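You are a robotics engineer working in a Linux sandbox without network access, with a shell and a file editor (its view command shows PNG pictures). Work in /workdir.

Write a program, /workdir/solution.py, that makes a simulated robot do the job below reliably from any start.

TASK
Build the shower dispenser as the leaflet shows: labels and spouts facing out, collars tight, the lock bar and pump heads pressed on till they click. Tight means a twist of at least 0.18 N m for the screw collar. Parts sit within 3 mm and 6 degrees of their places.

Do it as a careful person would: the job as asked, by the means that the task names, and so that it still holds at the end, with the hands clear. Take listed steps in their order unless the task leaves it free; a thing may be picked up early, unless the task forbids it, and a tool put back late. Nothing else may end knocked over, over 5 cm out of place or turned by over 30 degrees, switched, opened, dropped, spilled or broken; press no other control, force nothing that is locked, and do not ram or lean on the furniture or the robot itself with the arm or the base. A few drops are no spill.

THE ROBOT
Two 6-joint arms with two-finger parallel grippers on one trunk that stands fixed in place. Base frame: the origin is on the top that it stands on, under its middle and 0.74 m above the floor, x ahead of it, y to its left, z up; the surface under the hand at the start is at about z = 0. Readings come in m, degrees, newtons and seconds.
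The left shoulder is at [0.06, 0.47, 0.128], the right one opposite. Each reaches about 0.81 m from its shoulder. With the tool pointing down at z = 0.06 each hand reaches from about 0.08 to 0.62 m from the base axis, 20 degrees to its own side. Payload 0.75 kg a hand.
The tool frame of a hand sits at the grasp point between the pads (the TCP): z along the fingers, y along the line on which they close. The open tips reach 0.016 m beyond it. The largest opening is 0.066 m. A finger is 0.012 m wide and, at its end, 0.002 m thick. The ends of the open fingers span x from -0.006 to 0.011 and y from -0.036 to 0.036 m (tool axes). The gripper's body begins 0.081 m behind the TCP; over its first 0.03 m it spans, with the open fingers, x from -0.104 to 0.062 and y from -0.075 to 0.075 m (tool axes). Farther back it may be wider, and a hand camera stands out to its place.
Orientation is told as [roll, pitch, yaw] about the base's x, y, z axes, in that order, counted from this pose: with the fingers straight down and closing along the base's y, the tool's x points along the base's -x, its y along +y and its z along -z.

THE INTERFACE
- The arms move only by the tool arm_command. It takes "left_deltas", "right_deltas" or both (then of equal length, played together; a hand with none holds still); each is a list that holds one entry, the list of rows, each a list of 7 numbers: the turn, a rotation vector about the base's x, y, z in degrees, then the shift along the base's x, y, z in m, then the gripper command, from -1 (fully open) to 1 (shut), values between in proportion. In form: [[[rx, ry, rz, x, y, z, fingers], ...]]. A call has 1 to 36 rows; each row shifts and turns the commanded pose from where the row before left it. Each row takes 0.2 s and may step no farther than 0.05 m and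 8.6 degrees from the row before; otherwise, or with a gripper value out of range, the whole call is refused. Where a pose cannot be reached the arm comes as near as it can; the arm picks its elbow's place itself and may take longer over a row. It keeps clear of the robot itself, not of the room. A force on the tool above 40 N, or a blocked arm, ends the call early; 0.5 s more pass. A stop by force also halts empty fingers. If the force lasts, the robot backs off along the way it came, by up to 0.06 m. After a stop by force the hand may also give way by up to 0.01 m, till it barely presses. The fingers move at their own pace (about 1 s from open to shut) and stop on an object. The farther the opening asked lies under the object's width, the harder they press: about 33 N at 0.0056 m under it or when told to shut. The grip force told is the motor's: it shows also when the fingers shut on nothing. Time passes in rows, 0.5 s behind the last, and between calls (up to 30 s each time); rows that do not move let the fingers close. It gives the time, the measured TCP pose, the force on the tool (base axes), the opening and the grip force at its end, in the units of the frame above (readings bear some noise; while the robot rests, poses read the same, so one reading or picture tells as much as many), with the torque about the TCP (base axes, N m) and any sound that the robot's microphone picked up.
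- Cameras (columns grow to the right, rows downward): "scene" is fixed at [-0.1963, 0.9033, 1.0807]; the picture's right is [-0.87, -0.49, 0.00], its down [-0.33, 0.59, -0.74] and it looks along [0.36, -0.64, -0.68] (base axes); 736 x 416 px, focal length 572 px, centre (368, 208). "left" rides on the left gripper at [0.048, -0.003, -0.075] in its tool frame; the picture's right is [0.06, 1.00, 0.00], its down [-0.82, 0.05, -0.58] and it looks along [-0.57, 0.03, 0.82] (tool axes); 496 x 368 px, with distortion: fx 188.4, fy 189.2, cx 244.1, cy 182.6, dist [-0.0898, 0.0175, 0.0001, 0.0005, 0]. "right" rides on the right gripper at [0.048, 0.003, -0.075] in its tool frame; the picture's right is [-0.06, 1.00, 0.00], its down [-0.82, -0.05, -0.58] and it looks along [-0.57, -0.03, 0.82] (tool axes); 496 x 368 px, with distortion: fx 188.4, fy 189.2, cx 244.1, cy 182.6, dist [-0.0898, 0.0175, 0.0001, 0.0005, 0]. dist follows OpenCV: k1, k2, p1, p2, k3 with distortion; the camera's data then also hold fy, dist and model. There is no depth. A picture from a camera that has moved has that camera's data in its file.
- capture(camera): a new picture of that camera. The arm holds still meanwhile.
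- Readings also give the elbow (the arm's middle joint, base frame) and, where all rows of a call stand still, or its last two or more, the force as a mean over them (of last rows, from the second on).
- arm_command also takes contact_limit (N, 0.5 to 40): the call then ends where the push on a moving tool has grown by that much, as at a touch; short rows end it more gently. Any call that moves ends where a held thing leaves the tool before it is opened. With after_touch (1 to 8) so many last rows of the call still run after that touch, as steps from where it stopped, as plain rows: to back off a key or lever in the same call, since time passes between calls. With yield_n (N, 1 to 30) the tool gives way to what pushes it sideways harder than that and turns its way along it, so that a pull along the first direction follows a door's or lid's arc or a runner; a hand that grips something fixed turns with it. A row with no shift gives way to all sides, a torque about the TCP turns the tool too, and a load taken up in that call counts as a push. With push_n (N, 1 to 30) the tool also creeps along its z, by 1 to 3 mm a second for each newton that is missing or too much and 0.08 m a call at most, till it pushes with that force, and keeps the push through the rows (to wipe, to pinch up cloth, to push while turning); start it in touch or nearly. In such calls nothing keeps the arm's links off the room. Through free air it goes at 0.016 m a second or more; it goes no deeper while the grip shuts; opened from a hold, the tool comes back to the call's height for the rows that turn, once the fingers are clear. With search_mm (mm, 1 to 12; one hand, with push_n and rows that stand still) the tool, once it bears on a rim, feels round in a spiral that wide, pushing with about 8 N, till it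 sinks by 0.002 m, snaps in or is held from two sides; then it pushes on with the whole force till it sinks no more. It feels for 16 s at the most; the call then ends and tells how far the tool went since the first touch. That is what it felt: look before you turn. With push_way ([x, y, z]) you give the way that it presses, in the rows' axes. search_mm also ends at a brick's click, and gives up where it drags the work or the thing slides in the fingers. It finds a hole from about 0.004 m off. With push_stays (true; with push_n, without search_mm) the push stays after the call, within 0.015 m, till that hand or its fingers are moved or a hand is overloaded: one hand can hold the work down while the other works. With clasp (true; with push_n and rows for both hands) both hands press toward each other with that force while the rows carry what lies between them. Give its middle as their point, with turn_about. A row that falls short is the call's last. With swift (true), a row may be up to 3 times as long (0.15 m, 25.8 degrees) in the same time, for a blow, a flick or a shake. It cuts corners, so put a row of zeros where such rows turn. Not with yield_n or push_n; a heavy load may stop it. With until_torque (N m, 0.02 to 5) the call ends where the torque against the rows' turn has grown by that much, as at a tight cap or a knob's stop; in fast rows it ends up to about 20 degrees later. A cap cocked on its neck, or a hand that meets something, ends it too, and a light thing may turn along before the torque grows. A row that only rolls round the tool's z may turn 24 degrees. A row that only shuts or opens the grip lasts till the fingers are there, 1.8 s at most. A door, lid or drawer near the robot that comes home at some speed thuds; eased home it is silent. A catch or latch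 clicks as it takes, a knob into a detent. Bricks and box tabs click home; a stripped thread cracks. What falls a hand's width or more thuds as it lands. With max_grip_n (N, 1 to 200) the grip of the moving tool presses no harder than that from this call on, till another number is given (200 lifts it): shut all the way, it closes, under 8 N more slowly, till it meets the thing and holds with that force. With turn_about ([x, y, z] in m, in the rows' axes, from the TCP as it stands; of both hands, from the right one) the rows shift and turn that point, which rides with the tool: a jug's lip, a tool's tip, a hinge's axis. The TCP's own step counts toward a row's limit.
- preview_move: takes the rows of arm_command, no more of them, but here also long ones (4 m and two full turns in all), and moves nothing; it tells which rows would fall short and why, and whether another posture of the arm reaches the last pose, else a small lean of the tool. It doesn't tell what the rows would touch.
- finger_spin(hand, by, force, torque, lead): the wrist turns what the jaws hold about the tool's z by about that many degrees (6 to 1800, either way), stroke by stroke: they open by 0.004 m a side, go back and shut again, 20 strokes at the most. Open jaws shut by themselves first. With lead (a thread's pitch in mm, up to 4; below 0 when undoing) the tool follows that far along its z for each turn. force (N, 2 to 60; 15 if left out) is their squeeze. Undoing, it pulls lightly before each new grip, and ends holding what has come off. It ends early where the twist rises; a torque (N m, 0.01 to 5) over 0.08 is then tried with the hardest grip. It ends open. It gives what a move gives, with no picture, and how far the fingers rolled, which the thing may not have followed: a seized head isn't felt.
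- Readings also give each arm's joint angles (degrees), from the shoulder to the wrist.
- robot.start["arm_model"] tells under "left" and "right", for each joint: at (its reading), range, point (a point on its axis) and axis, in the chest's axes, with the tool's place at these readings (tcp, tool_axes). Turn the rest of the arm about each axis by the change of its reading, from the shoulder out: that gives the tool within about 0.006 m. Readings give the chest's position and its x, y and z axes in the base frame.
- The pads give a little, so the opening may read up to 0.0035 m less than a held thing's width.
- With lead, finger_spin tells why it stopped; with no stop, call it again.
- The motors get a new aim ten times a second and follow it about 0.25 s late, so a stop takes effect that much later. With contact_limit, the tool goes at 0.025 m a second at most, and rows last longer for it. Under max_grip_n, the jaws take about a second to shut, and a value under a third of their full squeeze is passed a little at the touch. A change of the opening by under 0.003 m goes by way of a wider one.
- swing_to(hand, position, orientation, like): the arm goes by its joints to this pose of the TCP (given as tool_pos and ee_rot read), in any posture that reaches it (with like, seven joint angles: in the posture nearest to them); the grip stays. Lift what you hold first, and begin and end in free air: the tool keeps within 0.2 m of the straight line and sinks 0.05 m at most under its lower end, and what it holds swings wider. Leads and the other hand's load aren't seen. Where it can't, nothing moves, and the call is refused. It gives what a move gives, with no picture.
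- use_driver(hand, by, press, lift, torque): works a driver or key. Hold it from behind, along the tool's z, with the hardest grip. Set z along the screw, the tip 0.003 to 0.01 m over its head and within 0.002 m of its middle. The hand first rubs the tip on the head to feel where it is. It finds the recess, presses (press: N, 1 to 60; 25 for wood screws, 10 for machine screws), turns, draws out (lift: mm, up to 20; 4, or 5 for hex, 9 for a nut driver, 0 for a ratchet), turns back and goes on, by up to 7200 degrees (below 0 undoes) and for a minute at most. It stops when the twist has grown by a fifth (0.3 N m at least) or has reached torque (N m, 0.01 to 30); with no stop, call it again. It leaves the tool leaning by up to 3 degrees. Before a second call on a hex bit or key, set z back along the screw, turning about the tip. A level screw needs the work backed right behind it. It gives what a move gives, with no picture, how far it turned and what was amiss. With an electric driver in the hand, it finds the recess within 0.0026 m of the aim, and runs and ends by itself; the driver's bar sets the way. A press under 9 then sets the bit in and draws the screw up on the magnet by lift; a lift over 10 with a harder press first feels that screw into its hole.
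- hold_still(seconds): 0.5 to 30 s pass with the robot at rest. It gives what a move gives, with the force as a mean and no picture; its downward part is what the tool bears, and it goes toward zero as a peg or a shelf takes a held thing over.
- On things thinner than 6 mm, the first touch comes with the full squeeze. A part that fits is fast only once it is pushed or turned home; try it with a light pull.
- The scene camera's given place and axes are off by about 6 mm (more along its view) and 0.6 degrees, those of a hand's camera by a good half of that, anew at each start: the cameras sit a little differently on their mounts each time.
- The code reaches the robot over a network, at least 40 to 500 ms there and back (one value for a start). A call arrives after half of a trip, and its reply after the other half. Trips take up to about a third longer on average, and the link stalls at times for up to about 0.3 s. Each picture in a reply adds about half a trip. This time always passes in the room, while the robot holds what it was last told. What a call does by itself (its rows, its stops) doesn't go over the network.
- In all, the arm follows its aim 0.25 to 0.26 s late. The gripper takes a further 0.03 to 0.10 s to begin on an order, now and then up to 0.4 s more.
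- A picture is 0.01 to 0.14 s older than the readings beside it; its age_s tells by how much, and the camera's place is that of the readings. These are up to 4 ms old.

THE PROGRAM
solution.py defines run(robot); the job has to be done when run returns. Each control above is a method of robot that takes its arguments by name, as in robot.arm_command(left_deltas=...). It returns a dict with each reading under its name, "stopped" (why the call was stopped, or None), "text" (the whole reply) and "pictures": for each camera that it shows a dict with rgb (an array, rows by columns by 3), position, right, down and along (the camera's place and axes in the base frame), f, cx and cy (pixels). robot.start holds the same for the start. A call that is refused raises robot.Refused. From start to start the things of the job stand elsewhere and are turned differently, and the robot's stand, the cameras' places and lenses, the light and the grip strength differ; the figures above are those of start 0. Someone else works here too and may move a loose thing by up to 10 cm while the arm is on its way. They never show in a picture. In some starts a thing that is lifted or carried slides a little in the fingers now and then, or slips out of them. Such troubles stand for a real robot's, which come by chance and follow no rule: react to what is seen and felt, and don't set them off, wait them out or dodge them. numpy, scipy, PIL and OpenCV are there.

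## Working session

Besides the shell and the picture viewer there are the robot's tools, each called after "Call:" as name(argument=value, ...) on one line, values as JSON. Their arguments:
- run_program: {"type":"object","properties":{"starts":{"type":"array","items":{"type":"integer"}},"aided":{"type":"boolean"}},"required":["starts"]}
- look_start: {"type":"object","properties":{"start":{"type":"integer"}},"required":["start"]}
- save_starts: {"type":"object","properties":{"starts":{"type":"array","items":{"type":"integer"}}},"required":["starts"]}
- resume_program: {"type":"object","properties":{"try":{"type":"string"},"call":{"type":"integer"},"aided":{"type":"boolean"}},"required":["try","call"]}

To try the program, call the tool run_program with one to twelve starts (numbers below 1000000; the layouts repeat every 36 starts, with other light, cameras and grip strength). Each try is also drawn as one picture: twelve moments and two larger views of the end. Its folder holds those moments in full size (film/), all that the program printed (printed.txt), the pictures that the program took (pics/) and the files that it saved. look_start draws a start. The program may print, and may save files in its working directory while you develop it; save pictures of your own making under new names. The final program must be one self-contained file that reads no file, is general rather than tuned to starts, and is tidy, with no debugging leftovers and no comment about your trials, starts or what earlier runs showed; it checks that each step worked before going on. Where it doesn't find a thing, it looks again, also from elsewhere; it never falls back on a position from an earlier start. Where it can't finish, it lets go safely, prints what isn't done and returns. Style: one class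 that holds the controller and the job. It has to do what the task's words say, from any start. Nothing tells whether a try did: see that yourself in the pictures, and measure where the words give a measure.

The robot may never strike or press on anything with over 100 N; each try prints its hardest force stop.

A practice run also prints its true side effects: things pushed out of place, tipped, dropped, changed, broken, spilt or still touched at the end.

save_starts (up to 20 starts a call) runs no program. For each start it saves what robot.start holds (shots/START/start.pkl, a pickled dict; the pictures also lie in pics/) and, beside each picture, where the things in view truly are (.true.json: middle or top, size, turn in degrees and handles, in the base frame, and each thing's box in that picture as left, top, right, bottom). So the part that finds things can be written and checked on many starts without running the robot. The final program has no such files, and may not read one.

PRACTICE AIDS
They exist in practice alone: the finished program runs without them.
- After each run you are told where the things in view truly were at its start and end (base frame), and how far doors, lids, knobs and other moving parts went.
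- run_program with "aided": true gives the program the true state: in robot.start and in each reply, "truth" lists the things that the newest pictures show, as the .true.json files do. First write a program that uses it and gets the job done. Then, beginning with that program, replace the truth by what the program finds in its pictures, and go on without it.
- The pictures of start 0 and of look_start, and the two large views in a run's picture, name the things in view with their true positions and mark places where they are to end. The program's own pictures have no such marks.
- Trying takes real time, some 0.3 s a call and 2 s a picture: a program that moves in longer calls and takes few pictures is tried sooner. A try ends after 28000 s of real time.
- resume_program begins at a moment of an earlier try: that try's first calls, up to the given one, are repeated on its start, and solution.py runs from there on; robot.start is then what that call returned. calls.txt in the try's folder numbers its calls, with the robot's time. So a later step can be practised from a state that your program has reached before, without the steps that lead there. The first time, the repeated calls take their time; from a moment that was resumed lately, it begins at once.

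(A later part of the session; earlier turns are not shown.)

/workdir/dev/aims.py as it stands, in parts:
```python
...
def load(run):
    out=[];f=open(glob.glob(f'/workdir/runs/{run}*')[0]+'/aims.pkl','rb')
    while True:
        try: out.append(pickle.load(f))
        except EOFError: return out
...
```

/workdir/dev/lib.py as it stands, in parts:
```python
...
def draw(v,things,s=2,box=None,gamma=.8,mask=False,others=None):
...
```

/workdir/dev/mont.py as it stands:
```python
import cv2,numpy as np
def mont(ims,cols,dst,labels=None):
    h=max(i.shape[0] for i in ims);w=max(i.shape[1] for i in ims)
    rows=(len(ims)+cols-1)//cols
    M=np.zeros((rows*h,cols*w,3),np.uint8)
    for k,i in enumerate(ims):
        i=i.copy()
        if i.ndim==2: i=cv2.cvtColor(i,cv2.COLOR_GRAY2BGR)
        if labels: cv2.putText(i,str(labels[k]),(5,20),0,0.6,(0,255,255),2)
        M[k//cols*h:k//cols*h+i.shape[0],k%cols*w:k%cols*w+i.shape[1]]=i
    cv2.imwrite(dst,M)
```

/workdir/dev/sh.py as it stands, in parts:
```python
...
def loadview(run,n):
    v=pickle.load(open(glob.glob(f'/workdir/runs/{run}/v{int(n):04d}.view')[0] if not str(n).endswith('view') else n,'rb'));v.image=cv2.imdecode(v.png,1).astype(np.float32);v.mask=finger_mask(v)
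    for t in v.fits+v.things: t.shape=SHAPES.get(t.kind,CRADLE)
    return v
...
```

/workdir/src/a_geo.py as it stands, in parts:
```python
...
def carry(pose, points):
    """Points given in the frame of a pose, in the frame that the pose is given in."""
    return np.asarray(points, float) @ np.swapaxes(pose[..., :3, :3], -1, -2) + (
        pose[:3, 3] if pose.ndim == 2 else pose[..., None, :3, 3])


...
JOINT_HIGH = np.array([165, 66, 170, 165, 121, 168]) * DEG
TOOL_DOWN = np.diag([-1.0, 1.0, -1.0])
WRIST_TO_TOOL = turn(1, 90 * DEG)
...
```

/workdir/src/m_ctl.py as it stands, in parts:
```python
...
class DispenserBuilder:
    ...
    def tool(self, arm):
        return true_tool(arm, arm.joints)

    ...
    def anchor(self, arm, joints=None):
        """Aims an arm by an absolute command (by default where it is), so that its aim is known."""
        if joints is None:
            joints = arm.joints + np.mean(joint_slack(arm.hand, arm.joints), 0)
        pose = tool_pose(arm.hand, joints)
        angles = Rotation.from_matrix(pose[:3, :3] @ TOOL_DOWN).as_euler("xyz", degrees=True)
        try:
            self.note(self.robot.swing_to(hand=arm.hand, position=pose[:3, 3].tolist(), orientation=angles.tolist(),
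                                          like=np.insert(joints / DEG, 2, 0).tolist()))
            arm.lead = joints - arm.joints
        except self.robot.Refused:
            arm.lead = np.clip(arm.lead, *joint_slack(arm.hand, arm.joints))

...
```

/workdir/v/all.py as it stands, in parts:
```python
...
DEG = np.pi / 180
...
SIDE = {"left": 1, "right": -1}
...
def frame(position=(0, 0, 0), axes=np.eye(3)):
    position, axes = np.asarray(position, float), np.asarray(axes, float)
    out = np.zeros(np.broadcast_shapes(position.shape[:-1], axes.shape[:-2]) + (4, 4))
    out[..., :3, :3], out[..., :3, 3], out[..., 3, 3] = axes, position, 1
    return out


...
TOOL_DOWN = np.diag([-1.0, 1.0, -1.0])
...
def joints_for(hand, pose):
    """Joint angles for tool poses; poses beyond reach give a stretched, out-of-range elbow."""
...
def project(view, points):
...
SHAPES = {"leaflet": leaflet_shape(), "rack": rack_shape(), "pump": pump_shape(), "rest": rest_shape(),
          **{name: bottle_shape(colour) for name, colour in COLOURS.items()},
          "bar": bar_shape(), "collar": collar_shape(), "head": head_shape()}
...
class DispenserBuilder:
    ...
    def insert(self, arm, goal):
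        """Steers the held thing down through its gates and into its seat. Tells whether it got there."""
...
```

```bash
cd /workdir; cat src/o_move.py; cat dev/dbg.py dev/lib.py dev/sh.py dev/mk.py; ls runs | tail -20
```

```text
    # -- choosing moves

    def place_of(self, kind, bay):
        """Where a part of a bay belongs and what it sits on there, or None while that is missing."""
        if kind in BAYS or kind == "bar":
            return self.cradle.pose @ frame(POST_TOP * UP if kind == "bar" else (0, BAYS[kind], CRADLE_FLOOR)), self.cradle
        seat = self.built.get((bay if kind == "pump" else "pump", bay))
        height = {"pump": BOTTLE_TOP, "collar": THREAD_START, "head": HEAD_SEAT}[kind]
        return seat and (upright(carry(seat.pose, height * UP), yaw_of(self.cradle.pose)), seat)

    def free_seats(self, kind):
        """The empty places, other than the table, where a thing of a kind can sit."""
        places = [self.place_of(kind, bay) for bay in (BAYS if INVENTORY[kind] > 1 else [kind])] if kind in PARTS else []
        if kind == "pump":
            places += [(rack.pose @ frame((0, k * RACK_PITCH, RACK_TOP)), rack) for rack in self.every("rack") for k in (-1, 0, 1)]
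        taken = [thing.pose for thing in self.every(kind) if all(thing is not arm.held for arm in self.arms.values())]
        return [place for place in places if place and all(apart(place[0], pose) > 0.02 for pose in taken)]

    def spots(self, thing):
        """Places where a thing can wait: poses, each with the thing that it would sit on."""
        if thing.kind == "pump":
            return self.free_seats("pump")
        poses = upright(self.random.uniform((0.08, -0.4, 0), (0.48, 0.4, 0), (1500, 3)), self.random.uniform(-np.pi, np.pi, 1500))
        balls = PARTS[thing.kind].balls
        room = distance_to(gather(self.obstacles(thing)[1:]), carry(poses, balls[:, :3]).reshape(-1, 3)).reshape(len(poses), -1)
        poses = poses[(room - balls[:, 3]).min(1) > 0.025]
        poses = poses[np.argsort(np.abs(poses[:, 1, 3]) * self.random.uniform(0, 1, len(poses)) ** 2)]
        return [(pose, None) for pose in poses[:60]]

    def grasp_costs(self, thing, pose, seat, among=slice(None)):
        """For each arm, how awkward each grasp is with the thing at a pose."""
        handling = PARTS[thing.kind]
        things = self.obstacles(thing) + [Record(shape=thing.shape, pose=pose)]
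        costs = {hand: np.full(len(handling.grasps), np.inf) for hand in self.arms}
        for hand, arm in self.arms.items():
            costs[hand][among] = column_costs(arm, pose @ handling.grasps[among], handling.opening,
                                              handling.rise if seat else HOVER, things)
            costs[hand] += self.restless * self.random.uniform(0, 1, len(handling.grasps))
        return costs

    def best_move(self, thing, taking, leaving):
        options = [Record(arm=arm, cost=cost, take=take, leave=leave) for hand, arm in self.arms.items()
                   for cost, take, leave in [pair_grasps(PARTS[thing.kind], taking[hand], leaving[hand])]]
        return min(options, key=lambda option: option.cost)

    def plan_move(self, thing, goal, seat):
        """The next move that brings a thing toward its goal: straight there, or to a place between."""
        taking, leaving = self.grasp_costs(thing, thing.pose, thing.seat), self.grasp_costs(thing, goal, seat)
        best = self.best_move(thing, taking, leaving)
        best.goal, best.seat = goal, seat
        useful = np.isfinite([*taking.values(), *leaving.values()]).any(0) | PARTS[thing.kind].spins
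        for spot, under in self.spots(thing) if best.cost > RELAY_COST + 1 else []:
            there = self.grasp_costs(thing, spot, under, useful)
            first = self.best_move(thing, taking, there)
            first.cost += RELAY_COST + self.best_move(thing, there, leaving).cost
            if first.cost < best.cost:
                best, first.goal, first.seat = first, spot, under
        if not np.isfinite(best.cost):
            raise Setback(f"no grasp brings the {thing.kind} to its place")
        return best

    # -- handling

    def reach_for(self, arm, thing, grasp, hover, point=PINCH):
        """Looks at a thing from above a grasp, then comes down to it with the fingers open."""
        self.travel(arm, motor_joints(arm, raised(thing.pose @ grasp, hover)))
        fit = self.sight(thing, self.look(arm))
        if fit.match < GOOD_MATCH:
            self.lose(thing, f"the {thing.kind} is not where it was")
        thing.pose = fit.pose
        target = thing.pose @ grasp
        self.glide(arm, raised(target, 0.013))
        if self.lower(arm, target, point, 0.005) > 0.004:
            raise Setback(f"the fingers were held up over the {thing.kind}")
        self.settle(arm, target, point, 0.001, 3)

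    def pick(self, arm, thing, grasp):
        """Takes a thing from above and lifts it clear."""
        handling = PARTS[thing.kind]
        arm.asked = handling.opening
        self.reach_for(arm, thing, grasp, HOVER)
        self.shut_fingers(arm)
        if not -0.007 < arm.opening - handling.width < 0.003:
            self.lose(thing, f"the fingers missed the {thing.kind}")
        arm.held, arm.hold = thing, inverse(self.tool(arm)) @ thing.pose
        arm.hold[1, 3] -= (arm.hold @ grasp)[1, 3]
        seated, thing.seat = thing.seat, None
        self.rise(arm, handling.rise if seated else 0.03)

    def vantage(self, arm, above, point):
        """Joint angles near a pose above a seat from which the held thing hides little of the seat."""
        local = carry(inverse(above), point)
        way = unit(above[:3, 0] * (1, 1, 0))
        shift = np.clip((local[0] - 0.036) / (above[:3, 0] @ way), -0.04, 0.03)
        joints = motor_joints(arm, shifted(above, np.outer(shift * np.linspace(0, 1, 9), way)))
        fine = (joint_margin(joints) > 5 * DEG) & (clearance(arm, joints, self.balls(arm), self.obstacles(arm.held)) > 0.003)
        return joints[np.cumprod(fine[1:]).sum()]

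    def approach(self, arm, goal, seat):
        """Carries the held thing over its goal and looks at both. Gives the goal as it was seen."""
        rise = PARTS[arm.held.kind].rise if seat else HOVER
        self.travel(arm, self.vantage(arm, raised(goal @ inverse(arm.hold), rise + 0.004), goal[:3, 3]))
        view = self.look(arm)
        self.sight_held(arm, view)
        if seat is not None:
            fit = self.sight(seat, view)
            if fit.match > 0.45 and fit.seen > 12:
                goal = shifted(goal, (fit.pose @ inverse(seat.pose) @ goal - goal)[:3, 3])
        self.glide(arm, raised(goal @ inverse(arm.hold), rise))
        return goal

    def insert(self, arm, goal):
        """Steers the held thing down through its gates and into its seat. Tells whether it got there."""
        handling, self.sounds = PARTS[arm.held.kind], []
        for top, bottom, points, within in handling.gates:
            if self.miss(arm, goal @ inverse(arm.hold), carry(arm.hold, points))[1] > top + 0.01:
                self.glide(arm, raised(goal @ inverse(arm.hold), top + 0.004), 0.008)
            self.sight_held(arm, self.look(arm))
            target, points = goal @ inverse(arm.hold), carry(arm.hold, points)
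            self.settle(arm, raised(target, top), points, within, 5)
            left = self.lower(arm, raised(target, bottom - 0.001), points, 0.005)
            if bottom and left > 0.005:
                return False
        if left > 0.0045 and not self.heard("snap"):
            self.press(arm, 8, search_mm=3)
        for force in (10, 15, 19) if handling.clicks else ():
            if not self.heard("snap") and self.miss(arm, target, points)[1] > -0.003:
                self.press(arm, force)
        return self.heard("snap") if handling.clicks else self.miss(arm, target, points)[1] < 0.004

    def put(self, arm, goal, seat):
        """Sets the held thing on the table or into a seat, lets go and checks that it is there."""
        thing = arm.held
        for _ in range(3):
            seen = self.approach(arm, goal, seat)
            if seat is None:
                self.glide(arm, raised(seen @ inverse(arm.hold), 0.012))
                self.lower(arm, raised(seen @ inverse(arm.hold), -0.003))
                break
            if self.insert(arm, seen):
                break
            self.anchor(arm)
            self.rise(arm, PARTS[thing.kind].rise - self.miss(arm, seen @ inverse(arm.hold))[1])
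        else:
            raise Setback(f"the {thing.kind} does not go into its place")
        arm.held, thing.pose, thing.seat = None, goal, seat
        self.open_fingers(arm, PARTS[thing.kind].opening)
        self.rise(arm, 0.05 if seat else HOVER)
        self.confirm(thing, self.look(arm))

    def put_aside(self, arm):
        """Sets down what an arm holds, at the handiest place where it can wait."""
        thing, handling, options = arm.held, PARTS[arm.held.kind], []
        for spot, seat in self.spots(thing):
            goals = spot @ upright((0, 0, 0), np.arange(0, 360, 15 if seat else 360) * DEG)
            costs = column_costs(arm, goals @ inverse(arm.hold), handling.opening, handling.rise if seat else HOVER, self.obstacles(thing))
            options.append((costs.min() + 5 * apart(spot, self.tool(arm)), goals[costs.argmin()], seat))
        cost, goal, seat = min(options, key=lambda option: option[0], default=(np.inf, None, None))
        if not np.isfinite(cost):
            raise Setback(f"there is no place to set the {thing.kind} down")
        self.put(arm, goal, seat)

    def recover(self):
        """Brings both hands, empty, into free air."""
        for arm in self.arms.values():
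            if arm.held is not None:
                self.anchor(arm)
                self.put_aside(arm)
            elif np.abs(arm.joints - PARKED[arm.hand]).max() > 10 * DEG:
                self.open_fingers(arm, min(max(arm.asked, arm.opening + 0.012, 0.03), OPEN))
                self.rise(arm, np.clip(0.22 - self.tool(arm)[2, 3], 0.005, 0.05))

    # -- the job

    def install(self, kind, bay):
        """Brings a part to its place in a bay, by way of a place between where it must."""
        for _ in range(5):
            if (kind, bay) in self.built:
                return
            if not self.loose(kind):
                self.seek(kind)
            goal, seat = self.place_of(kind, bay)
            thing = max(self.loose(kind), key=lambda one: one.pose[1, 3] + (apart(one.pose, goal) < 0.02))
            if kind in BAYS and not thing.faced:
                self.face(thing)
            move, grasps = self.plan_move(thing, goal, seat), PARTS[kind].grasps
            self.pick(move.arm, thing, grasps[move.take])
            self.put(move.arm, move.goal @ grasps[move.leave] @ inverse(grasps[move.take]), move.seat)
            askew = 0 if PARTS[kind].spins else abs(wrapped(yaw_of(thing.pose) - yaw_of(goal)))
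            if move.goal is goal and askew < 5 * DEG:
                self.built[kind, bay] = thing
        if (kind, bay) not in self.built:
            raise Setback(f"the {kind} does not come to sit right")

    def fit_bottle(self, bay):
        """Stands a bottle in its bay and checks that its label faces out."""
        self.install(bay, bay)
        bottle, self.views = self.built[bay, bay], self.views[-1:]
        self.face(bottle)
        if abs(wrapped(yaw_of(bottle.pose) - yaw_of(self.cradle.pose))) > 45 * DEG:
            del self.built[bay, bay]
            raise Setback(f"the {bay} bottle's label does not face out")

    def fit_collar(self, bay):
        """Sets a collar on a neck and screws it down, stroke by stroke, till it is tight."""
        self.install("collar", bay)
        collar, axis = self.built["collar", bay], np.zeros(3)
        collar.pose = upright(collar.pose[:3, 3])
        grips = tool_at(0.0145 * UP, np.arange(0, 360, 5) * DEG)
        options = [(arm, grip, motor_joints(arm, raised(collar.pose @ grip, 0.025))) for arm in self.arms.values() for grip in grips]
        arm, grip, _ = max(options, key=lambda option: min(option[2][2], 60 * DEG) - abs(option[2][5] + 125 * DEG))
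        arm.asked = 0.048
        self.reach_for(arm, collar, grip, 0.025, axis)
        while collar.turned < 1300 * DEG:
            self.shut_fingers(arm, 15)
            if abs(arm.opening - 2 * COLLAR_RADIUS) > 0.004:
                self.lose(collar, "the fingers missed the collar")
            start, stroke = arm.joints[5], 125 * DEG - arm.joints[5]
            snug = self.roll(arm, stroke, 7.5 * DEG, THREAD_PITCH * stroke / (2 * np.pi), until_torque=0.08)
            collar.turned += arm.joints[5] - start
            collar.pose = raised(collar.pose, -THREAD_PITCH * (arm.joints[5] - start) / (2 * np.pi))
            tight = snug and collar.turned > 620 * DEG and self.tighten(arm)
            self.open_fingers(arm, 0.048)
            if tight:
                self.rise(arm, 0.035)
                self.confirm(collar, self.look(arm))
                return
            self.roll(arm, start - arm.joints[5], 8 * DEG)
            self.settle(arm, upright(collar.pose[:3, 3]) @ grip, axis, 0.0008)
        del self.built["collar", bay]
        raise Setback("the collar does not take the thread")

    def tighten(self, arm):
        """Turns the held collar on slowly with the full grip. Tells whether it bore the twist wanted."""
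        self.shut_fingers(arm)
        stopped = self.roll(arm, 36 * DEG, 1.2 * DEG, until_torque=TIGHT)
        return "torque" in (stopped or "") or arm.twist > TIGHT

    def insist(self, step, tries=6):
        """Does a step, and again after each setback. Tells whether it was done."""
        for attempt in range(tries):
            self.restless = 0.3 * attempt
            try:
                if attempt:
                    self.recover()
                step()
                return True
            except (Setback, self.robot.Refused) as setback:
                print("Setback:", setback)
        return False

    def build(self):
        steps = [("finding the parts", self.survey)]
        steps += [(f"the {bay} bottle", partial(self.fit_bottle, bay)) for bay in BAYS]
        steps += [(f"the {bay} bottle's pump", partial(self.install, "pump", bay)) for bay in BAYS]
        steps += [(f"the {bay} bottle's collar", partial(self.fit_collar, bay)) for bay in BAYS]
        steps += [("the lock bar", partial(self.install, "bar", "bar"))]
        steps += [(f"the {bay} bottle's pump head", partial(self.install, "head", bay)) for bay in BAYS]
        while steps and self.insist(steps[0][1]):
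            steps.pop(0)
        if steps:
            self.insist(self.recover, 3)
        self.insist(self.park, 3)
        print("Not done: " + ", ".join(name for name, _ in steps) if steps else "The dispenser is built.")

    def park(self):
        for arm in self.arms.values():
            if np.abs(arm.joints - PARKED[arm.hand]).max() > 10 * DEG:
                self.travel_alone(arm, PARKED[arm.hand])


def run(robot):
    DispenserBuilder(robot).build()
import sys,pickle,time,os,traceback
np.set_printoptions(suppress=True,linewidth=200,precision=1)
class Proxy:
    def __init__(s,robot): s.robot=robot;s.start=robot.start;s.Refused=robot.Refused;s.n=0;s.truth=robot.start.get('truth') or [];s.out=lambda *a:None
    def __getattr__(s,name):
        def call(**k):
            try: r=getattr(s.robot,name)(**k)
            except s.Refused as e: s.out('  # REFUSED',name,str(e)[:200]);raise
            s.n+=1;s.last=r
            if name=='capture' and r.get('truth'): s.truth=r['truth']
            if name!='capture':
                odd={a:(b.split('; the commanded')[0] if isinstance(b,str) else b) for a,b in r.items() if b and not a.startswith(('stopped in','left','right','chest','clock','text','truth','pictures','stops so far'))}
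                if odd: s.out('  #',name,odd)
            return r
        return call
def fmt(x):
    if isinstance(x,(float,np.floating)): return '%.1f'%(x*1e3) if abs(x)<.2 else '%.1f'%x
    if isinstance(x,tuple): return '('+' '.join(map(fmt,x))+')'
    return str(x)
TN={'orange':'orange','white':'white','green':'green','pump':'dip tube','collar':'collar','head':'head','bar':'lock bar'}
class Dev(DispenserBuilder):
    depth=0
    def __init__(s,robot):
        s.file=open('log.txt','w');p=Proxy(robot);p.out=s.log;s.last_view=None;super().__init__(p)
    def log(s,tag,*a):
        s.file.write(f'{s.robot.n} {tag} '+' '.join(map(fmt,a))+'\n');s.file.flush()
    def truth(s,t,pose=None):
        p=(t.pose if pose is None else pose)[:3,3];c=[x for x in s.robot.truth if TN.get(t.kind,'?') in x['name']]
        if not c: return ''
        x=min(c,key=lambda x:np.linalg.norm(np.array(x['centre'])[:2]-p[:2]));return 'T %s y%.0f t%.0f z%s'%(x['centre'],x['yaw'],x['tilt'],x['foot_top_z'][0])
    def logfit(s,tag,t,before,f):
        d=step_between(before,f.pose);s.log(tag,t.kind,'m%.2f/%d'%(f.match,f.seen),d[:3]/DEG,d[3:]*1e3,s.truth(t,f.pose))
    def sight(s,t,view,*a):
        s.depth+=1;f=super().sight(t,view,*a);s.depth-=1
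        if not s.depth: s.logfit('sight/'+sys._getframe(1).f_code.co_name,t,t.pose,f);s.last_view.fits.append(Record(kind=t.kind,pose=f.pose));s.keep()
        return f
    def sight_held(s,arm,view):
        before=view.tool@arm.hold;f=super().sight_held(arm,view);s.logfit('held',arm.held,before,f);view.fits.append(Record(kind=arm.held.kind,pose=f.pose));s.keep();return f
    def aim(s,arm,aims,**k):
        q,l=arm.joints.copy(),arm.lead.copy();r=super().aim(arm,aims,**k)
        with open('aims.pkl','ab') as f: pickle.dump((s.robot.n,arm.hand,sys._getframe(1).f_code.co_name,sys._getframe(2).f_code.co_name,q,l,aims[-1],arm.joints.copy(),arm.force.copy()),f)
        return r
    def picture(s,arm):
        v=s.last_view=super().picture(arm);v.fits=[];v.n=s.robot.n;v.table=arm.table;v.hold=getattr(arm,'hold',None);v.truth=s.robot.truth
        v.things=[Record(kind=t.kind,pose=t.pose.copy(),held=t is arm.held,seat=getattr(t.seat,'kind',None)) for t in s.things]
        if s.things: s.keep()
        return v
    def keep(s):
        v=s.last_view;d=Record(**{k:x for k,x in vars(v).items() if k not in('colours','image','mask')});d.png=cv2.imencode('.png',v.image.astype(np.uint8))[1];pickle.dump(d,open('v%04d.view'%v.n,'wb'))
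    def lower(s,arm,pose,point=PINCH,*a):
        m=s.miss(arm,pose,point);r=super().lower(arm,pose,point,*a);s.log('lower',m,s.miss(arm,pose,point),arm.force);return r
    def press(s,arm,F,**k):
        p=s.tool(arm);super().press(arm,F,**k);s.log('press',F,k,step_between(p,s.tool(arm))[3:]*1e3,arm.force)
    def roll(s,arm,angle,*a,**k):
        p,q=s.tool(arm),arm.joints[5];r=super().roll(arm,angle,*a,**k);s.log('roll',round(angle/DEG),round((arm.joints[5]-q)/DEG),step_between(p,s.tool(arm))[3:]*1e3,arm.force,'tq %.2f'%s.reading[arm.hand+'_torque'][2],'lead %.1f'%(arm.lead[5]/DEG));return r
    def shut_fingers(s,arm,*a):
        super().shut_fingers(arm,*a);s.log('shut',arm.opening,str(s.reading[arm.hand+'_grip_force']))
    def plan_move(s,t,goal,seat):
        m=super().plan_move(t,goal,seat);n=PARTS[t.kind].sides;s.log('MOVE',t.kind,m.arm.hand,'%.1f'%m.cost,divmod(int(m.take),n),divmod(int(m.leave),n),'' if m.goal is goal else 'RELAY %s'%(m.goal[:3,3]*1e3),'t',round(s.reading['clock']));return m
    def add(s,t,seat=None):
        super().add(t,seat);s.log('add',t.kind,t.pose[:3,3]*1e3,round(yaw_of(t.pose)/DEG),round(lean_of(t.pose)/DEG),'m%.2f/%d'%(getattr(t,'match',1),getattr(t,'seen',0)),s.truth(t))
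    def look_at(s,*a,**k):
        s.log('look_at',sys._getframe(1).f_code.co_name);return super().look_at(*a,**k)
    def insist(s,step,*a):
        def traced():
            try: step()
            except Setback as e: s.log('SETBACK',e,s.reading['clock']);raise
        return super().insist(traced,*a)
    def survey(s):
        super().survey();s.save('survey')
    def save(s,name):
        d={k:v for k,v in vars(s).items() if k not in('robot','file','reading','last_view')}
        keep=[(v,v.image,v.colours) for v in s.views+[a.lens for a in s.arms.values()]]
        for v,im,_ in keep: v.image=im.astype(np.uint8);v.colours=None
        pickle.dump((s.robot.n,d),open(name+'.state','wb'))
        for v,im,c in keep: v.image=im;v.colours=c
        s.log('saved',name,'t',round(s.reading['clock']),'cpu',round(time.process_time()))
def run(robot):
    B=Dev(robot);B.build();B.save('end');B.robot.capture(camera='scene')
    for t in B.robot.truth: B.log('END',t['name'],t['centre'],str(t['yaw']),str(t['tilt']),t['foot_top_z'])
import os;os.environ["OMP_NUM_THREADS"]=os.environ["OPENBLAS_NUM_THREADS"]="1"
import sys,pickle,glob,time,json
sys.path.insert(0,'/workdir/dev')
open('/workdir/v/all.py','w').write(SRC:=''.join(open(f).read() for f in sorted(glob.glob('/workdir/src/[a-z]_*.py'))));exec(compile(SRC,'/workdir/v/all.py','exec'),globals())
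from mont import mont
np.set_printoptions(suppress=True,linewidth=220,precision=2)
def mkview(pic,hand,opening,table=None):
    u,_,v=np.linalg.svd(np.c_[pic['right'],pic['down'],pic['along']]);C=frame(pic['position'],u@v)
    w=Record(hand=hand,image=pic['rgb'].astype(np.float32),pose=C,tool=C@inverse(CAMERA_MOUNT[hand]),opening=opening,dist=np.array(pic['dist']),focal=np.array([pic['f'],pic['fy']]),centre=np.array([pic['cx'],pic['cy']]))
    w.joints=joints_for(hand,w.tool);w.mask=finger_mask(w)
    if table is not None: w.colours=colour_maps(w.image,table)
    return w
def draw(v,things,s=2,box=None,gamma=.8,mask=False,others=None):
    x0,y0,x1,y1=box or (0,0,496,368)
    im=(255*(v.image[...,::-1]/255.)**gamma)
    if mask: im[v.mask>0]=im[v.mask>0]*.7+(0,60,0)
    im=cv2.resize(im[y0:y1,x0:x1].astype(np.uint8),None,fx=s,fy=s,interpolation=cv2.INTER_CUBIC)
    S=gather(things if others is None else others)
    for t in things:
        P=edge_points(t.shape.edges,t.pose,v.pose[:3,3])[0];P=P[~hidden_by(S,v.pose[:3,3],P)]
        for u in project(v,P):
            if abs(u).max()<2000: cv2.circle(im,tuple((((u-(x0,y0)+.5)*s-.5)*16).astype(int)),14,(0,0,255),-1,16,4)
    return im
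def state(path):
    B=DispenserBuilder.__new__(DispenserBuilder);n,d=pickle.load(open(path,'rb'));vars(B).update(d);B.log=lambda *a:None
    for v in B.views: v.image=v.image.astype(np.float32);v.colours=colour_maps(v.image,B.arms[v.hand].table)
    for t in B.things: t.shape=SHAPES.get(t.kind,CRADLE)
    return B
from lib import *
def loadview(run,n):
    v=pickle.load(open(glob.glob(f'/workdir/runs/{run}/v{int(n):04d}.view')[0] if not str(n).endswith('view') else n,'rb'));v.image=cv2.imdecode(v.png,1).astype(np.float32);v.mask=finger_mask(v)
    for t in v.fits+v.things: t.shape=SHAPES.get(t.kind,CRADLE)
    return v
if __name__=='__main__':
    box=(125,30,375,240);ims=[];lab=[];run=sys.argv[1];s=2
    for a in sys.argv[2:]:
        if a=='full': box=(0,0,496,300);s=1.25;continue
        if '_' in a: run=a;continue
        v=loadview(run,a);ims.append(draw(v,v.fits,s,box,.7,others=v.fits));lab.append(a)
    mont(ims,min(3,len(ims)),'/workdir/v/a.png',lab)
import glob,sys
s=''.join(open(f).read() for f in sorted(glob.glob('/workdir/src/[a-z]_*.py')))
for f in sys.argv[1:]: s+='\n\n'+open(f).read()
open('/workdir/solution.py','w').write(s);compile(s,'solution.py','exec');print(len(s.splitlines()),'lines')
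011_start3
011_start8
012_start3
013_start3
014_start3
015_start3
016_start11
016_start13
016_start3
017_start13
018_start13
018_start3
019_start13
019_start3
020_start11
020_start13
020_start3
021_start11
021_start13
021_start3
```

```bash
cd /workdir; sed -n '1,200p' runs/021_start13/log.txt | cut -c1-200 | head -90; ls runs/021_start13 | head -30; sed -n '104,114p' runs/021_start13/calls.txt | cut -c1-400
```

```text
60 add cradle [300.8 -98.4   0. ] 0 0 m1.00/0 
60 add leaflet [646.8 -33.    0.2] -3 0 m0.96/224 
60 add rack [ 397.  -388.3   -0.1] 0 0 m0.87/206 
60 add pump [ 397.3 -448.2  135.8] 0 0 m0.82/60 T [0.395, -0.45, 0.094] y-90 t0 z0.011
60 add pump [ 397.2 -388.2  135.8] 0 0 m0.86/272 T [0.395, -0.39, 0.094] y-90 t0 z0.011
60 add pump [ 397.  -328.2  135.9] 0 0 m0.94/307 T [0.395, -0.33, 0.094] y-90 t0 z0.011
60 add rest [239.9 217.7  -0.5] 0 0 m0.82/366 
60 add orange [ 48.7 190.4   0.4] -37 0 m0.84/324 T [0.049, 0.189, 0.071] y53 t0 z0.0
60 add green [409.5  68.3   0.4] 19 0 m0.73/473 T [0.409, 0.066, 0.071] y-72 t0 z0.0
60 add white [421.1 308.4   0.3] 36 0 m0.82/397 T [0.421, 0.306, 0.071] y125 t0 z0.0
60 add bar [155.5   7.3  -0.3] 13 0 m0.95/934 T [0.155, 0.006, 0.003] y-77 t0 z0.0
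60 add collar [ 324.5 -386.3   -0.1] 0 0 m0.95/165 T [0.323, -0.388, 0.009] y-36 t0 z0.0
60 add collar [384.1 -86.2  -0.4] 0 0 m0.93/284 T [0.383, -0.088, 0.009] y138 t0 z0.0
60 add collar [ 414.2 -225.5   -0.2] 0 0 m0.94/172 T [0.412, -0.227, 0.009] y-155 t0 z0.0
60 add head [412.   -9.4   0. ] -160 0 m0.79/332 T [0.422, -0.007, 0.011] y109 t0 z0.0
60 add head [ 213.2 -212.4    0.3] 16 0 m0.75/310 T [0.2, -0.217, 0.011] y-74 t0 z0.0
60 add head [ 200.2 -292.2    0.3] -174 0 m0.75/358 T [0.211, -0.292, 0.011] y95 t0 z0.0
60 saved survey t 95 cpu 59
60 MOVE orange left 0.6 (7 11) (7 11)  t 95
63 sight/reach_for orange m0.95/40 [0.  0.  0.2] [-0.9 -0.1 -0. ] T [0.049, 0.189, 0.071] y53 t0 z0.0
67 lower (1.0 12.6) (0.4 -0.1) [-0.3 -0.4  2.2]
68 shut 25.0 33.4
74 held orange m0.85/29 [-0.   0.   0.1] [-0.4  0.2  0.6] T [0.262, -0.022, 0.132] y-90 t0 z0.061
74 sight/approach cradle m0.98/207 [-0.1 -0.2 -0. ] [ 0.9 -0.4  1. ] 
76 held orange m0.91/29 [0.  0.1 0. ] [-0.3  0.   0.2] T [0.3, -0.032, 0.129] y-90 t1 z0.058
83 lower (0.8 16.0) (1.5 8.3) [-0.6 -1.3  6.3]
83   # REFUSED swing_to it found no way there; nothing moved
87 held orange m0.83/29 [ 0.1 -0.4 -0. ] [0.7 0.2 0.3] T [0.261, -0.022, 0.129] y-90 t1 z0.058
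87 sight/approach cradle m0.94/207 [-0.  -0.1  0. ] [ 0.  -0.2  0.9] 
89 held orange m0.90/29 [0.2 0.3 0.1] [-0.5  0.4 -0. ] T [0.299, -0.032, 0.125] y-89 t1 z0.054
96 lower (0.4 19.3) (1.5 -5.0) [ 1.3 -3.6  1.8]
98 held orange m0.87/25 [ 0.2 -1.6  0.5] [4.2 0.5 2.2] T [0.3, -0.031, 0.085] y-90 t1 z0.014
102 lower (3.4 7.9) (2.4 4.4) [-1.1  1.9 14.7]
104   # swing_to {'stopped': 'stopped (left hand): the force on the tool passed its limit at 46 N (the readings are from after the stop)', 'stopped (left hand)': 'the force on the tool passed its limi
106 sight/confirm orange m0.84/60 [-0.   0.   0.7] [-0.4  1.3  0.2] T [0.3, -0.031, 0.079] y-90 t0 z0.008
106 look_at face
109 look_at face
114 look_at face
118 MOVE white left 2.6 (8 5) (8 5)  t 219
120 sight/reach_for white m0.95/40 [ 0.  -0.  -0.7] [ 0.  -0.   0.5] T [0.421, 0.306, 0.071] y125 t0 z0.0
123 lower (0.4 10.1) (0.8 -2.2) [ 1.  -1.   2.5]
127 shut 25.2 32.7
128 SETBACK the white slipped out of the fingers 233.4
131 look_at seek
134 add white [423.8 306.5   0.3] 34 0 m0.89/60 T [0.424, 0.304, 0.071] y124 t0 z0.0
134 look_at face
138 MOVE white left 3.1 (8 5) (8 5)  t 251
141 sight/reach_for white m0.97/40 [-0.  -0.   0.4] [0.1 0.3 0.4] T [0.424, 0.304, 0.071] y124 t0 z0.0
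144 lower (0.7 12.1) (0.9 -0.1) [ 1.  -0.1  2.1]
145 shut 25.3 33.4
151 held white m0.83/29 [ 0.3 -0.3  0.1] [1.1 1.6 0.5] T [0.305, -0.093, 0.13] y-90 t0 z0.059
151 sight/approach cradle m0.94/103 [-0.   0.1 -0. ] [-0.7  0.5  0.1] 
153 held white m0.89/27 [-0.1 -0.1  0.3] [ 0.1 -0.2  0. ] T [0.296, -0.098, 0.12] y-90 t1 z0.049
161 lower (3.0 18.5) (2.4 -3.5) [ 2.7 -4.3  2.7]
163 held white m0.83/30 [-0.1  0.1  0.1] [-0.3 -0.4 -0.8] T [0.299, -0.1, 0.086] y-90 t0 z0.016
169 lower (0.7 9.0) (2.4 2.4) [ 5.3 -8.3  7.8]
173 sight/confirm white m0.85/40 [-0.6  0.2 -0.4] [-5.1  5.9 -0.1] T [0.3, -0.099, 0.079] y-89 t0 z0.008
173 look_at face
178 look_at face
183 MOVE green right 2.1 (3 3) (3 3)  t 328
188 sight/reach_for green m0.76/56 [ 0.1 -0.1 -0.7] [-0.   0.6 -0.2] T [0.409, 0.066, 0.071] y-72 t0 z0.0
190 lower (2.0 3.1) (2.9 -1.6) [7.6 9.6 5.8]
194 shut 25.2 32.9
200 held green m0.61/49 [-0.2  0.2 -0.6] [-0.2 -0.3 -2. ] T [0.289, -0.18, 0.13] y-90 t0 z0.06
200 sight/approach cradle m0.93/81 [-0.  -0.   0.1] [-0.5  0.2 -0.2] 
202 held green m0.62/49 [-0.1  0.2  0.4] [ 0.  -0.1 -0.5] T [0.299, -0.167, 0.129] y-89 t1 z0.058
206 lower (0.9 16.4) (1.7 -1.5) [ 0.1 -0.5  2.2]
208 held green m0.64/51 [ 1.1 -0.9 -0.3] [ 1.2  1.7 -0.5] T [0.299, -0.169, 0.087] y-90 t0 z0.016
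212 lower (0.3 6.1) (3.4 3.1) [-0.9 -0.8 11.3]
216 sight/confirm green m0.72/56 [-0.2 -0.2  0.2] [0.8 1.2 0.5] T [0.3, -0.167, 0.079] y-90 t0 z0.008
216 look_at face
219 MOVE pump right 0.7 (7 19) (7 18)  t 381
222 sight/reach_for pump m0.90/42 [-0.1  0.1 -0. ] [-0.1 -0.3 -0.4] T [0.395, -0.33, 0.094] y-90 t0 z0.011
226 lower (0.9 13.1) (0.9 0.2) [-0.1  0.5  2.3]
227 shut 12.6 33.4
232 held pump m0.83/18 [ 1.9 -0.   0. ] [-0.2  0.4  0.2] T [0.3, -0.07, 0.247] y-105 t0 z0.164
232 sight/approach orange m1.00/40 [-0.  -0.1 -0.7] [ 0.8 -0.4  0.1] T [0.3, -0.031, 0.079] y-90 t0 z0.008
234 held pump m0.79/14 [-1.9 -0.   0. ] [0.  0.  0.2] T [0.301, -0.032, 0.243] y-105 t2 z0.16
240 lower (1.4 19.3) (0.8 -1.5) [ 6.5 11.1  6.8]
242 held pump m0.86/21 [ 2.6  0.  -0. ] [-0.1  0.3 -0.2] T [0.3, -0.031, 0.149] y-105 t0 z0.067
253 lower (0.6 41.1) (1.6 2.4) [4.5 5.8 8.2]
257 sight/confirm pump m0.82/42 [-0.3  0.  -0.7] [ 0.1 -0.1  0.1] T [0.3, -0.03, 0.107] y-104 t0 z0.024
257 MOVE pump right 0.2 (1 1) (1 4)  t 434
260 sight/reach_for pump m0.91/46 [-0.   0.   0.1] [ 0.2 -0.1 -0.4] T [0.395, -0.39, 0.094] y-90 t0 z0.011
264 lower (0.5 13.0) (0.7 -0.2) [1.1 0.9 2.5]
265 shut 12.7 33.6
270 held pump m0.87/36 [-2.1  1.7 -0.3] [-0.7 -0.9  0.1] T [0.298, -0.087, 0.246] y-44 t0 z0.164
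270 sight/approach white m0.58/59 [1.2 0.7 1.5] [ 2.2 -0.8 -0.1] T [0.3, -0.099, 0.079] y-89 t0 z0.008
272 held pump m0.82/37 [-0.9  0.6 -0.1] [-0.1 -0.1 -0.1] T [0.3, -0.093, 0.243] y-44 t3 z0.16
279 lower (1.4 19.6) (1.7 12.0) [ 2.2  1.4 10.9]
aims.pkl
calls.txt
end.state
film
film.png
log.txt
pics
printed.txt
solution.py
survey.state
v0063.view
v0074.view
v0076.view
v0087.view
v0089.view
v0098.view
v0106.view
v0109.view
v0114.view
v0118.view
v0120.view
v0134.view
v0138.view
v0141.view
v0151.view
v0153.view
v0163.view
v0173.view
v0178.view
v0183.view
104 185.3 s swing_to
105 187.7 s arm_command
106 187.8 s capture
107 193.4 s arm_command
108 197.8 s swing_to
109 197.8 s capture
110 200.7 s arm_command
111 205.4 s swing_to
112 209.0 s arm_command
113 210.2 s arm_command
114 210.3 s capture
```

```bash
cd /workdir; python3 - <<'E'
import pickle
s=pickle.load(open('shots/0/start.pkl','rb')) if __import__('os').path.exists('shots/0/start.pkl') else None
print(s.keys())
import pprint
pprint.pprint(s['arm_model'],width=200)
E
cat dev/aims.py; python3 dev/aims.py 021_start13 100 116
```

```text
dict_keys(['stopped', 'text', 'clock', 'left_tool_pos', 'left_ee_rot', 'left_force', 'left_torque', 'left_opening', 'left_grip_force', 'left_joint angles', 'left_elbow', 'right_tool_pos', 'right_ee_rot', 'right_force', 'right_torque', 'right_opening', 'right_grip_force', 'right_joint angles', 'right_elbow', 'chest position', 'chest axes', 'pictures', 'arm_model'])
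{'left': {'at': [50.5, 10.47, 0.0, 64.41, 0.1, 105.95, 50.31],
          'axis': [[0.0, 0.0, -1.0], [0.7716, 0.6361, 0.0], [0.0, 0.0, 0.0], [0.7716, 0.6361, 0.0], [-0.614, 0.7449, -0.2609], [0.7719, 0.6357, -0.0016], [0.0105, -0.0102, 0.9999]],
          'point': [[0.06, 0.47, -0.048], [0.06, 0.47, 0.0], [0.06, 0.47, 0.0], [0.1319, 0.3827, 0.2842], [0.2547, 0.2338, 0.3364], [0.3161, 0.1593, 0.3625], [0.315, 0.1603, 0.2577]],
          'range': [[-175.0, 175.0], [-104.0, 70.0], [0.0, 0.0], [2.0, 178.0], [-175.0, 175.0], [-105.0, 126.0], [-175.0, 175.0]],
          'slides': [False, False, False, False, False, False, False],
          'tcp': [0.3141, 0.1613, 0.1627],
          'tool_axes': [[-0.9999, 0.0029, 0.0097], [0.003, 0.9999, 0.0101], [-0.0097, 0.0102, -0.9999]]},
 'right': {'at': [60.6, 19.32, 0.0, 51.59, 0.05, 110.03, 60.2],
           'axis': [[0.0, 0.0, 1.0], [-0.8712, 0.4909, 0.0], [0.0, 0.0, 0.0], [-0.8712, 0.4909, 0.0], [0.4639, 0.8233, 0.327], [-0.8713, 0.4907, 0.0008], [-0.0087, -0.0139, -0.9999]],
           'point': [[0.06, -0.47, -0.048], [0.06, -0.47, 0.0], [0.06, -0.47, 0.0], [0.1363, -0.3346, 0.2634], [0.2291, -0.1699, 0.3288], [0.2755, -0.0876, 0.3616], [0.2746, -0.089, 0.2568]],
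           'range': [[-175.0, 175.0], [-104.0, 70.0], [0.0, 0.0], [2.0, 178.0], [-175.0, 175.0], [-105.0, 126.0], [-175.0, 175.0]],
           'slides': [False, False, False, False, False, False, False],
           'tcp': [0.2738, -0.0904, 0.1618],
           'tool_axes': [[-0.9999, -0.0064, 0.008], [-0.0065, 0.9999, -0.0138], [-0.0079, -0.0139, -0.9999]]}}
from lib import *
def load(run):
    out=[];f=open(glob.glob(f'/workdir/runs/{run}*')[0]+'/aims.pkl','rb')
    while True:
        try: out.append(pickle.load(f))
        except EOFError: return out
if __name__=='__main__':
    np.set_printoptions(precision=1)
    for n,h,c,c2,q0,l0,aim,q,F in load(sys.argv[1]):
        if int(sys.argv[2])<=n<=int(sys.argv[3]): print(n,h[0],c,c2,'p',tool_pose(h,q)[:3,3]*1e3,'q',q/DEG,'lead',(aim-q)/DEG,'F',F)
100 l correct lower p [293.6 -29.7 151.1] q [-67.6  33.6  56.    7.5  80.3 127.1] lead [-0.2 -0.  -0.6 -0.5  0.2  0.1] F [ 1.6 -4.1 11.3]
101 l correct lower p [292.7 -29.9 150.9] q [-67.6  33.4  56.4   7.2  80.  127. ] lead [-0.2  0.5 -0.3 -0.5 -0.   0.2] F [-0.1  1.1 12.2]
102 l correct lower p [292.7 -30.7 151. ] q [-67.6  33.5  56.3   7.1  79.8 127.1] lead [-0.2  0.7  0.1 -0.6 -0.2  0.2] F [-1.1  1.9 14.7]
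105 l follow glide p [307.1 -61.5 215.9] q [-59.7  29.4  55.2 -17.1  69.9 107.2] lead [-3.6  3.2 -9.2 11.7 12.9  9.9] F [-4.2  6.  -3.4]
107 l follow sweep p [266.   52.7 190.3] q [-78.6   5.6 101.6  46.3  55.6 -87. ] lead [  5.4  -8.7   8.7 -12.9 -14.4  29.3] F [ 0.8 -6.8 -0.2]
110 l follow sweep p [383.2 302.5 222.4] q [-40.5  -7.  103.1  25.4  74.9  -4.8] lead [ 47.8 -15.6   0.7 -25.5  23.2 102.1] F [ 4.2 -4.2  0.8]
112 r follow sweep p [ 201.8 -126.9  200.9] q [ 60.3 -19.  123.8  21.5  39.5 -31.1] lead [ 0.5  0.2 -0.7 -0.4 -0.2  0.8] F [0.8 0.3 2.3]
113 r follow sweep p [ 201.6 -126.5  181.5] q [ 60.4 -17.8 126.6  23.5  35.7 -33.3] lead [ 0.5  0.1 -0.5 -0.6 -0.3  0.4] F [-0.9 -1.   3. ]
115 r follow sweep p [ 199.7 -129.1  201.9] q [ 60.1 -19.5 124.1  22.3  39.9 -31.7] lead [ 0.4 -0.5 -1.6 -0.9 -0.   1. ] F [-0.2  1.8 -4.3]
116 r follow sweep p [ 299.2 -499.7  268.8] q [ -7.2 -22.  104.3   0.1  97.5 -96.9] lead [-0.1 -0.6 -1.5 -0.3  0.6 -0.4] F [-0.2  0.2 -3.2]
```

```bash
cd /workdir; python3 - <<'E'
import sys;sys.path.insert(0,'dev')
from lib import *
s=pickle.load(open('shots/0/start.pkl','rb'))
for h in SIDE:
    ax=Rotation.from_euler("xyz", s[h + "_ee_rot"], degrees=True).as_matrix() @ TOOL_DOWN
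    print(h,joints_for(h,frame(s[h+'_tool_pos'],ax))/DEG,s[h+'_joint angles'])
E
cat dev/dim.py; grep -h "held pump" runs/021_start3/log.txt runs/021_start11/log.txt runs/020_start*/log.txt | cut -c1-140
```

```text
left [-50.5   10.37  64.5   -0.08 105.97 -50.42] [50.5, 10.5, 0.0, 64.4, 0.1, 106.0, 50.3]
right [ 60.6   19.32  51.53   0.04 110.09  60.21] [60.6, 19.3, 0.0, 51.6, 0.0, 110.0, 60.2]
from cal import *
def fitdims(make,G,cases,slack,reaches=(4,3,2,2,1.5),sig=.003,masked=True):
    "cases: list of (pose, views, others); make(G)->{tag:edges},solids"
    keys=list(G);G0=dict(G);poses=[c[0].copy() for c in cases]
    def sh(g):
        e,s=make(Record(**{k:v/1e3 for k,v in g.items()}));return shape(list(e.values()),s),np.concatenate([[k]*len(v) for k,v in e.items()])
    for reach in reaches:
        S,tags=sh(G);alt=[sh({**G,k:G[k]+.01})[0] for k in keys];H=np.eye(len(keys))/(sig*1e3)**2;b=-H@np.array([G[k]-G0[k] for k in keys]);st={};back=[]
        for n,(p0,views,others) in enumerate(cases):
            pose=poses[n];K=np.diag(1/np.array(slack)**2);Hh=np.zeros((6+len(keys),)*2);Hh[:6,:6]=K;bb=np.r_[K@step_between(pose,p0),np.zeros(len(keys))]
            B=gather([Record(shape=S,pose=pose)]+others)
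            for v in views:
                eye=v.pose[:3,3];P,D,O=edge_points(S.edges,pose,eye);ok=(read_map(v.mask,project(v,P))==0)
                if ok.sum()<4: continue
                ok&=~hidden_by(B,eye,P)
                if ok.sum()<4: continue
                P=P[ok];off,nr,w=trace_edges(v,P,D[ok],O[ok],S.edges[ok,10],reach);U=project(v,P)
                g=((project(v,P+1e-5*np.eye(3)[:,None])-U)*nr).sum(-1).T/1e-5
                J=np.c_[np.cross(P-pose[:3,3],g),g,np.array([((edge_points(a.edges,pose,eye)[0][ok]-P)*g).sum(1)/.01 for a in alt]).T]
                t=w/(1+(off/(.3*reach))**2);Hh+=J.T@(J*t[:,None]);bb+=J.T@(t*off)
                for k in set(tags[ok]): st.setdefault(str(k),[]).append(np.c_[off,w][tags[ok]==k])
            I=np.linalg.inv(Hh[:6,:6]);H=H+Hh[6:,6:]-Hh[6:,:6]@I@Hh[:6,6:];b=b+bb[6:]-Hh[6:,:6]@I@bb[:6];back.append((I,bb[:6],Hh[:6,6:]))
        x=np.linalg.solve(H,b)
        for k,d in zip(keys,x): G[k]+=d
        for n,(I,b6,C) in enumerate(back): poses[n]=nudged(poses[n],I@(b6-C@x))
    print(' '.join(f'{k}={G[k]:.2f}({s:.2f})' for k,s in zip(keys,np.sqrt(np.diag(np.linalg.inv(H))))))
    print(' '.join(f'{k}:{len(x)}/{((x[:,1]>.3)&(abs(x[:,0])<.8)).mean():.2f}' for k,x in sorted((k,np.concatenate(x)) for k,x in st.items())))
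    return sh(G)[0],poses
def near(V,p,d): return [v for v in V if np.linalg.norm(v.pose[:3,3]-p)<d]
def crop(v,things,p,r=45,s=4):
    u=np.clip(project(v,np.array(p,float)),r,(496-r,368-r)).astype(int);return draw(v,things,s,(u[0]-r,u[1]-r,u[0]+r,u[1]+r))
def inview(v,p): return not read_map(v.mask,project(v,np.array(p,float)))
SETS={f:quick(f) for f in FILES[::2]+['runs/006_start35/log.pkl']}
SETS['runs/006_start35/log.pkl'][1][13:]=SETS['runs/006_start35/log.pkl'][1][13:20]+SETS['runs/006_start35/log.pkl'][1][32:]
def cases(name,z=0,dyaw=0,d=.33,pick=lambda T:T):
    o=[]
    for f,(arms,V,cr,truth) in SETS.items():
        for t in pick([t for t in truth if name in t['name']]):
            p=np.r_[t['centre'][:2]+wrapped(cr.pose[:2,3],.05),z];o.append((upright(p,(t['yaw']+dyaw)*DEG),near(V,p,d),[cr]))
    return o
def show(S,poses,C,z,n=4,r=45,s=4):
    c=sorted([(np.linalg.norm(v.pose[:3,3]-p[:3,3]-z*UP),k,j) for k,(p,cs) in enumerate(zip(poses,C)) for j,v in enumerate(cs[1]) if inview(v,p[:3,3]+z*UP)])
    return [crop(C[k][1][j],[Record(shape=S,pose=poses[k])],poses[k][:3,3]+z*UP,r,s) for _,k,j in [c[i] for i in (0,2,5,12,30)[:n]]]
185 held pump m0.68/38 [-6.2  2.4 -0.4] [-1.1 -2.3 -1.2] T [0.24, 0.086, 0.248] y-43 t1 z0.165
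187 held pump m0.78/39 [-1.   0.5 -0.1] [ 0.1  0.7 -2.8] T [0.252, 0.123, 0.245] y-43 t6 z0.161
194 held pump m0.72/39 [-0.1  0.7 -0.3] [-0.2  0.1  0.4] T [0.249, 0.131, 0.213] y-44 t13 z0.129
239 held pump m0.75/32 [-12.7   4.1  -0.5] [-0.9 -2.7  0.9] T [0.242, 0.083, 0.246] y-113 t1 z0.163
241 held pump m0.72/34 [ 0.1 -0.1  0. ] [-0.2 -0.4 -4.2] T [0.252, 0.128, 0.241] y-113 t12 z0.157
252 held pump m0.61/34 [ 0.5  0.2 -0.1] [-0.1  0.1 -0. ] T [0.252, 0.133, 0.153] y-113 t14 z0.069
288 held pump m0.75/38 [-5.7  2.1 -0.3] [-0.8 -1.5 -3.9] T [0.242, 0.084, 0.247] y-27 t1 z0.164
290 held pump m0.76/38 [ 0.  0. -0.] [-0.1 -0.2  0.1] T [0.252, 0.124, 0.247] y-27 t5 z0.163
304 held pump m0.71/38 [-0. -0.  0.] [-0.  -0.2  0.1] T [0.244, 0.091, 0.251] y-27 t5 z0.167
306 held pump m0.74/38 [ 0.1 -0.   0. ] [-0.  -0.1  0. ] T [0.251, 0.12, 0.244] y-27 t5 z0.161
315 held pump m0.70/38 [ 0.  0. -0.] [-0.  -0.1  0. ] T [0.246, 0.091, 0.251] y-26 t6 z0.168
317 held pump m0.78/36 [-4.4  1.3 -0.2] [-0.4 -1.4 -0.2] T [0.252, 0.121, 0.244] y-26 t5 z0.161
326 held pump m0.73/36 [-0.4 -0.1  0.1] [-0.   0.   0.8] T [0.253, 0.131, 0.213] y-26 t13 z0.129
189 held pump m0.76/40 [-5.5  4.  -0.5] [-0.9 -1.2 -3.1] T [0.284, 0.041, 0.243] y-76 t3 z0.16
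191 held pump m0.74/39 [-0.5  0.3 -0. ] [-0.1 -0.2  0. ] T [0.303, 0.074, 0.243] y-75 t5 z0.159
203 held pump m0.64/35 [-7.   1.3  0.7] [-0.1 -1.5  3.8] T [0.308, 0.082, 0.215] y-73 t6 z0.131
217 held pump m0.73/31 [-2.4  2.1 -0.3] [-0.6 -0.7  2.5] T [0.287, 0.044, 0.249] y-74 t4 z0.165
219 held pump m0.83/26 [-0.5  0.2  0. ] [0.1 0.3 5.3] T [0.304, 0.073, 0.243] y-73 t7 z0.159
228 held pump m0.88/18 [-11.8   6.6  -0.1] [-0.9 -1.8 -0.2] T [0.306, 0.084, 0.214] y-70 t10 z0.129
249 held pump m0.38/18 [-11.    5.3   0.1] [-0.8 -1.5 -2.4] T [0.33, 0.114, 0.297] y-31 t88 z0.276
251 held pump m0.49/18 [-10.7   6.2  -0.1] [-0.7 -1.6 -2.5] T [0.327, 0.115, 0.287] y-31 t88 z0.265
261 held pump m0.52/18 [-0.8 -0.7  0.3] [-0.  -0.1 -0.3] T [0.329, 0.131, 0.248] y-28 t87 z0.226
291 held pump m0.81/37 [-2.8 -0.  -0. ] [ 0.2 -2.  -0.7] T [0.302, 0.038, 0.244] y-43 t0 z0.162
293 held pump m0.77/35 [ 0.2  0.2 -0.1] [ 0.1 -1.7  0.9] T [0.302, 0.073, 0.241] y-43 t2 z0.157
305 held pump m0.79/34 [-6.5  0.  -0. ] [-0.1 -1.5 -1.1] T [0.302, 0.041, 0.244] y-43 t2 z0.161
307 held pump m0.70/31 [ 0.7 -0.   0. ] [ 0.  -0.3  1.4] T [0.3, 0.079, 0.237] y-43 t8 z0.152
312 held pump m0.72/33 [ 0.2  1.3 -0.5] [-0.3 -0.4 -1.1] T [0.302, 0.086, 0.214] y-49 t9 z0.13
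331 held pump m0.47/35 [-17.6  -0.5  -0.3] [ 0.1 -4.2 -6.5] T [0.304, 0.077, 0.26] y-51 t42 z0.187
333 held pump m0.56/25 [-13.4   0.9  -0.6] [-0.6 -5.2  0.6] T [0.303, 0.115, 0.277] y-41 t60 z0.22
343 held pump m0.54/31 [-6.7  0.5 -0.3] [ -0.5  -2.8 -10.7] T [0.302, 0.121, 0.194] y-26 t73 z0.152
376 held pump m0.76/38 [-8.   0.1 -0.2] [ 0.1 -2.4 -1.1] T [0.303, 0.039, 0.245] y-30 t0 z0.162
378 held pump m0.72/39 [-0.5  0.  -0. ] [ 0.1  1.1 -2.8] T [0.303, 0.079, 0.241] y-30 t8 z0.157
388 held pump m0.64/36 [-6.6  2.2 -1. ] [-0.4 -2.2  2.8] T [0.304, 0.085, 0.213] y-34 t11 z0.129
170 held pump m0.76/37 [-1.3  0.7 -0.2] [-0.6 -2.3 -2. ]
198 held pump m0.79/38 [-2.2  1.3 -0.1] [-1.  -1.9 -0.7]
224 held pump m0.86/36 [-2.8  1.5 -0. ] [-0.8 -1.7 -0.1]
157 held pump m0.53/42 [-1.6  0.6 -0.1] [-0.4 -1.2 -1.2]
190 held pump m0.85/37 [-1.5  0.6 -0.1] [-0.8 -2.  -1.5]
220 held pump m0.90/19 [ 0.5 -1.1  0.1] [0.1 0.  0. ]
```

```bash
cd /workdir; sed -i 's/like=np.insert(joints \/ DEG, 2, 0).tolist()))/like=np.insert(joints \/ DEG * MIRROR[arm.hand], 2, 0).tolist()))/' src/m_ctl.py
sed -i 's/^TOOL_DOWN = np.diag/MIRROR = {hand: np.array([-side, 1, 1, -side, 1, -side]) for hand, side in SIDE.items()}\nTOOL_DOWN = np.diag/' src/a_geo.py
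cat > dev/hp.py <<'E'
from sh import *
ims=[]
for run,n in (('021_start3',185),('021_start3',239),('021_start11',189),('021_start11',291),('021_start13',232),('021_start13',270)):
    v=loadview(run,n);t=Record(shape=SHAPES['pump'],pose=v.tool@v.hold)
    u=project(v,carry(t.pose,np.array([0,0,-.02]))).astype(int)
    box=(u[0]-50,u[1]-65,u[0]+50,u[1]+75)
    ims.append(draw(v,[t],5,box,.7))
mont(ims,3,'/workdir/v/a.png',['']*6)
E
python3 dev/hp.py
```

```text
(no output)
```

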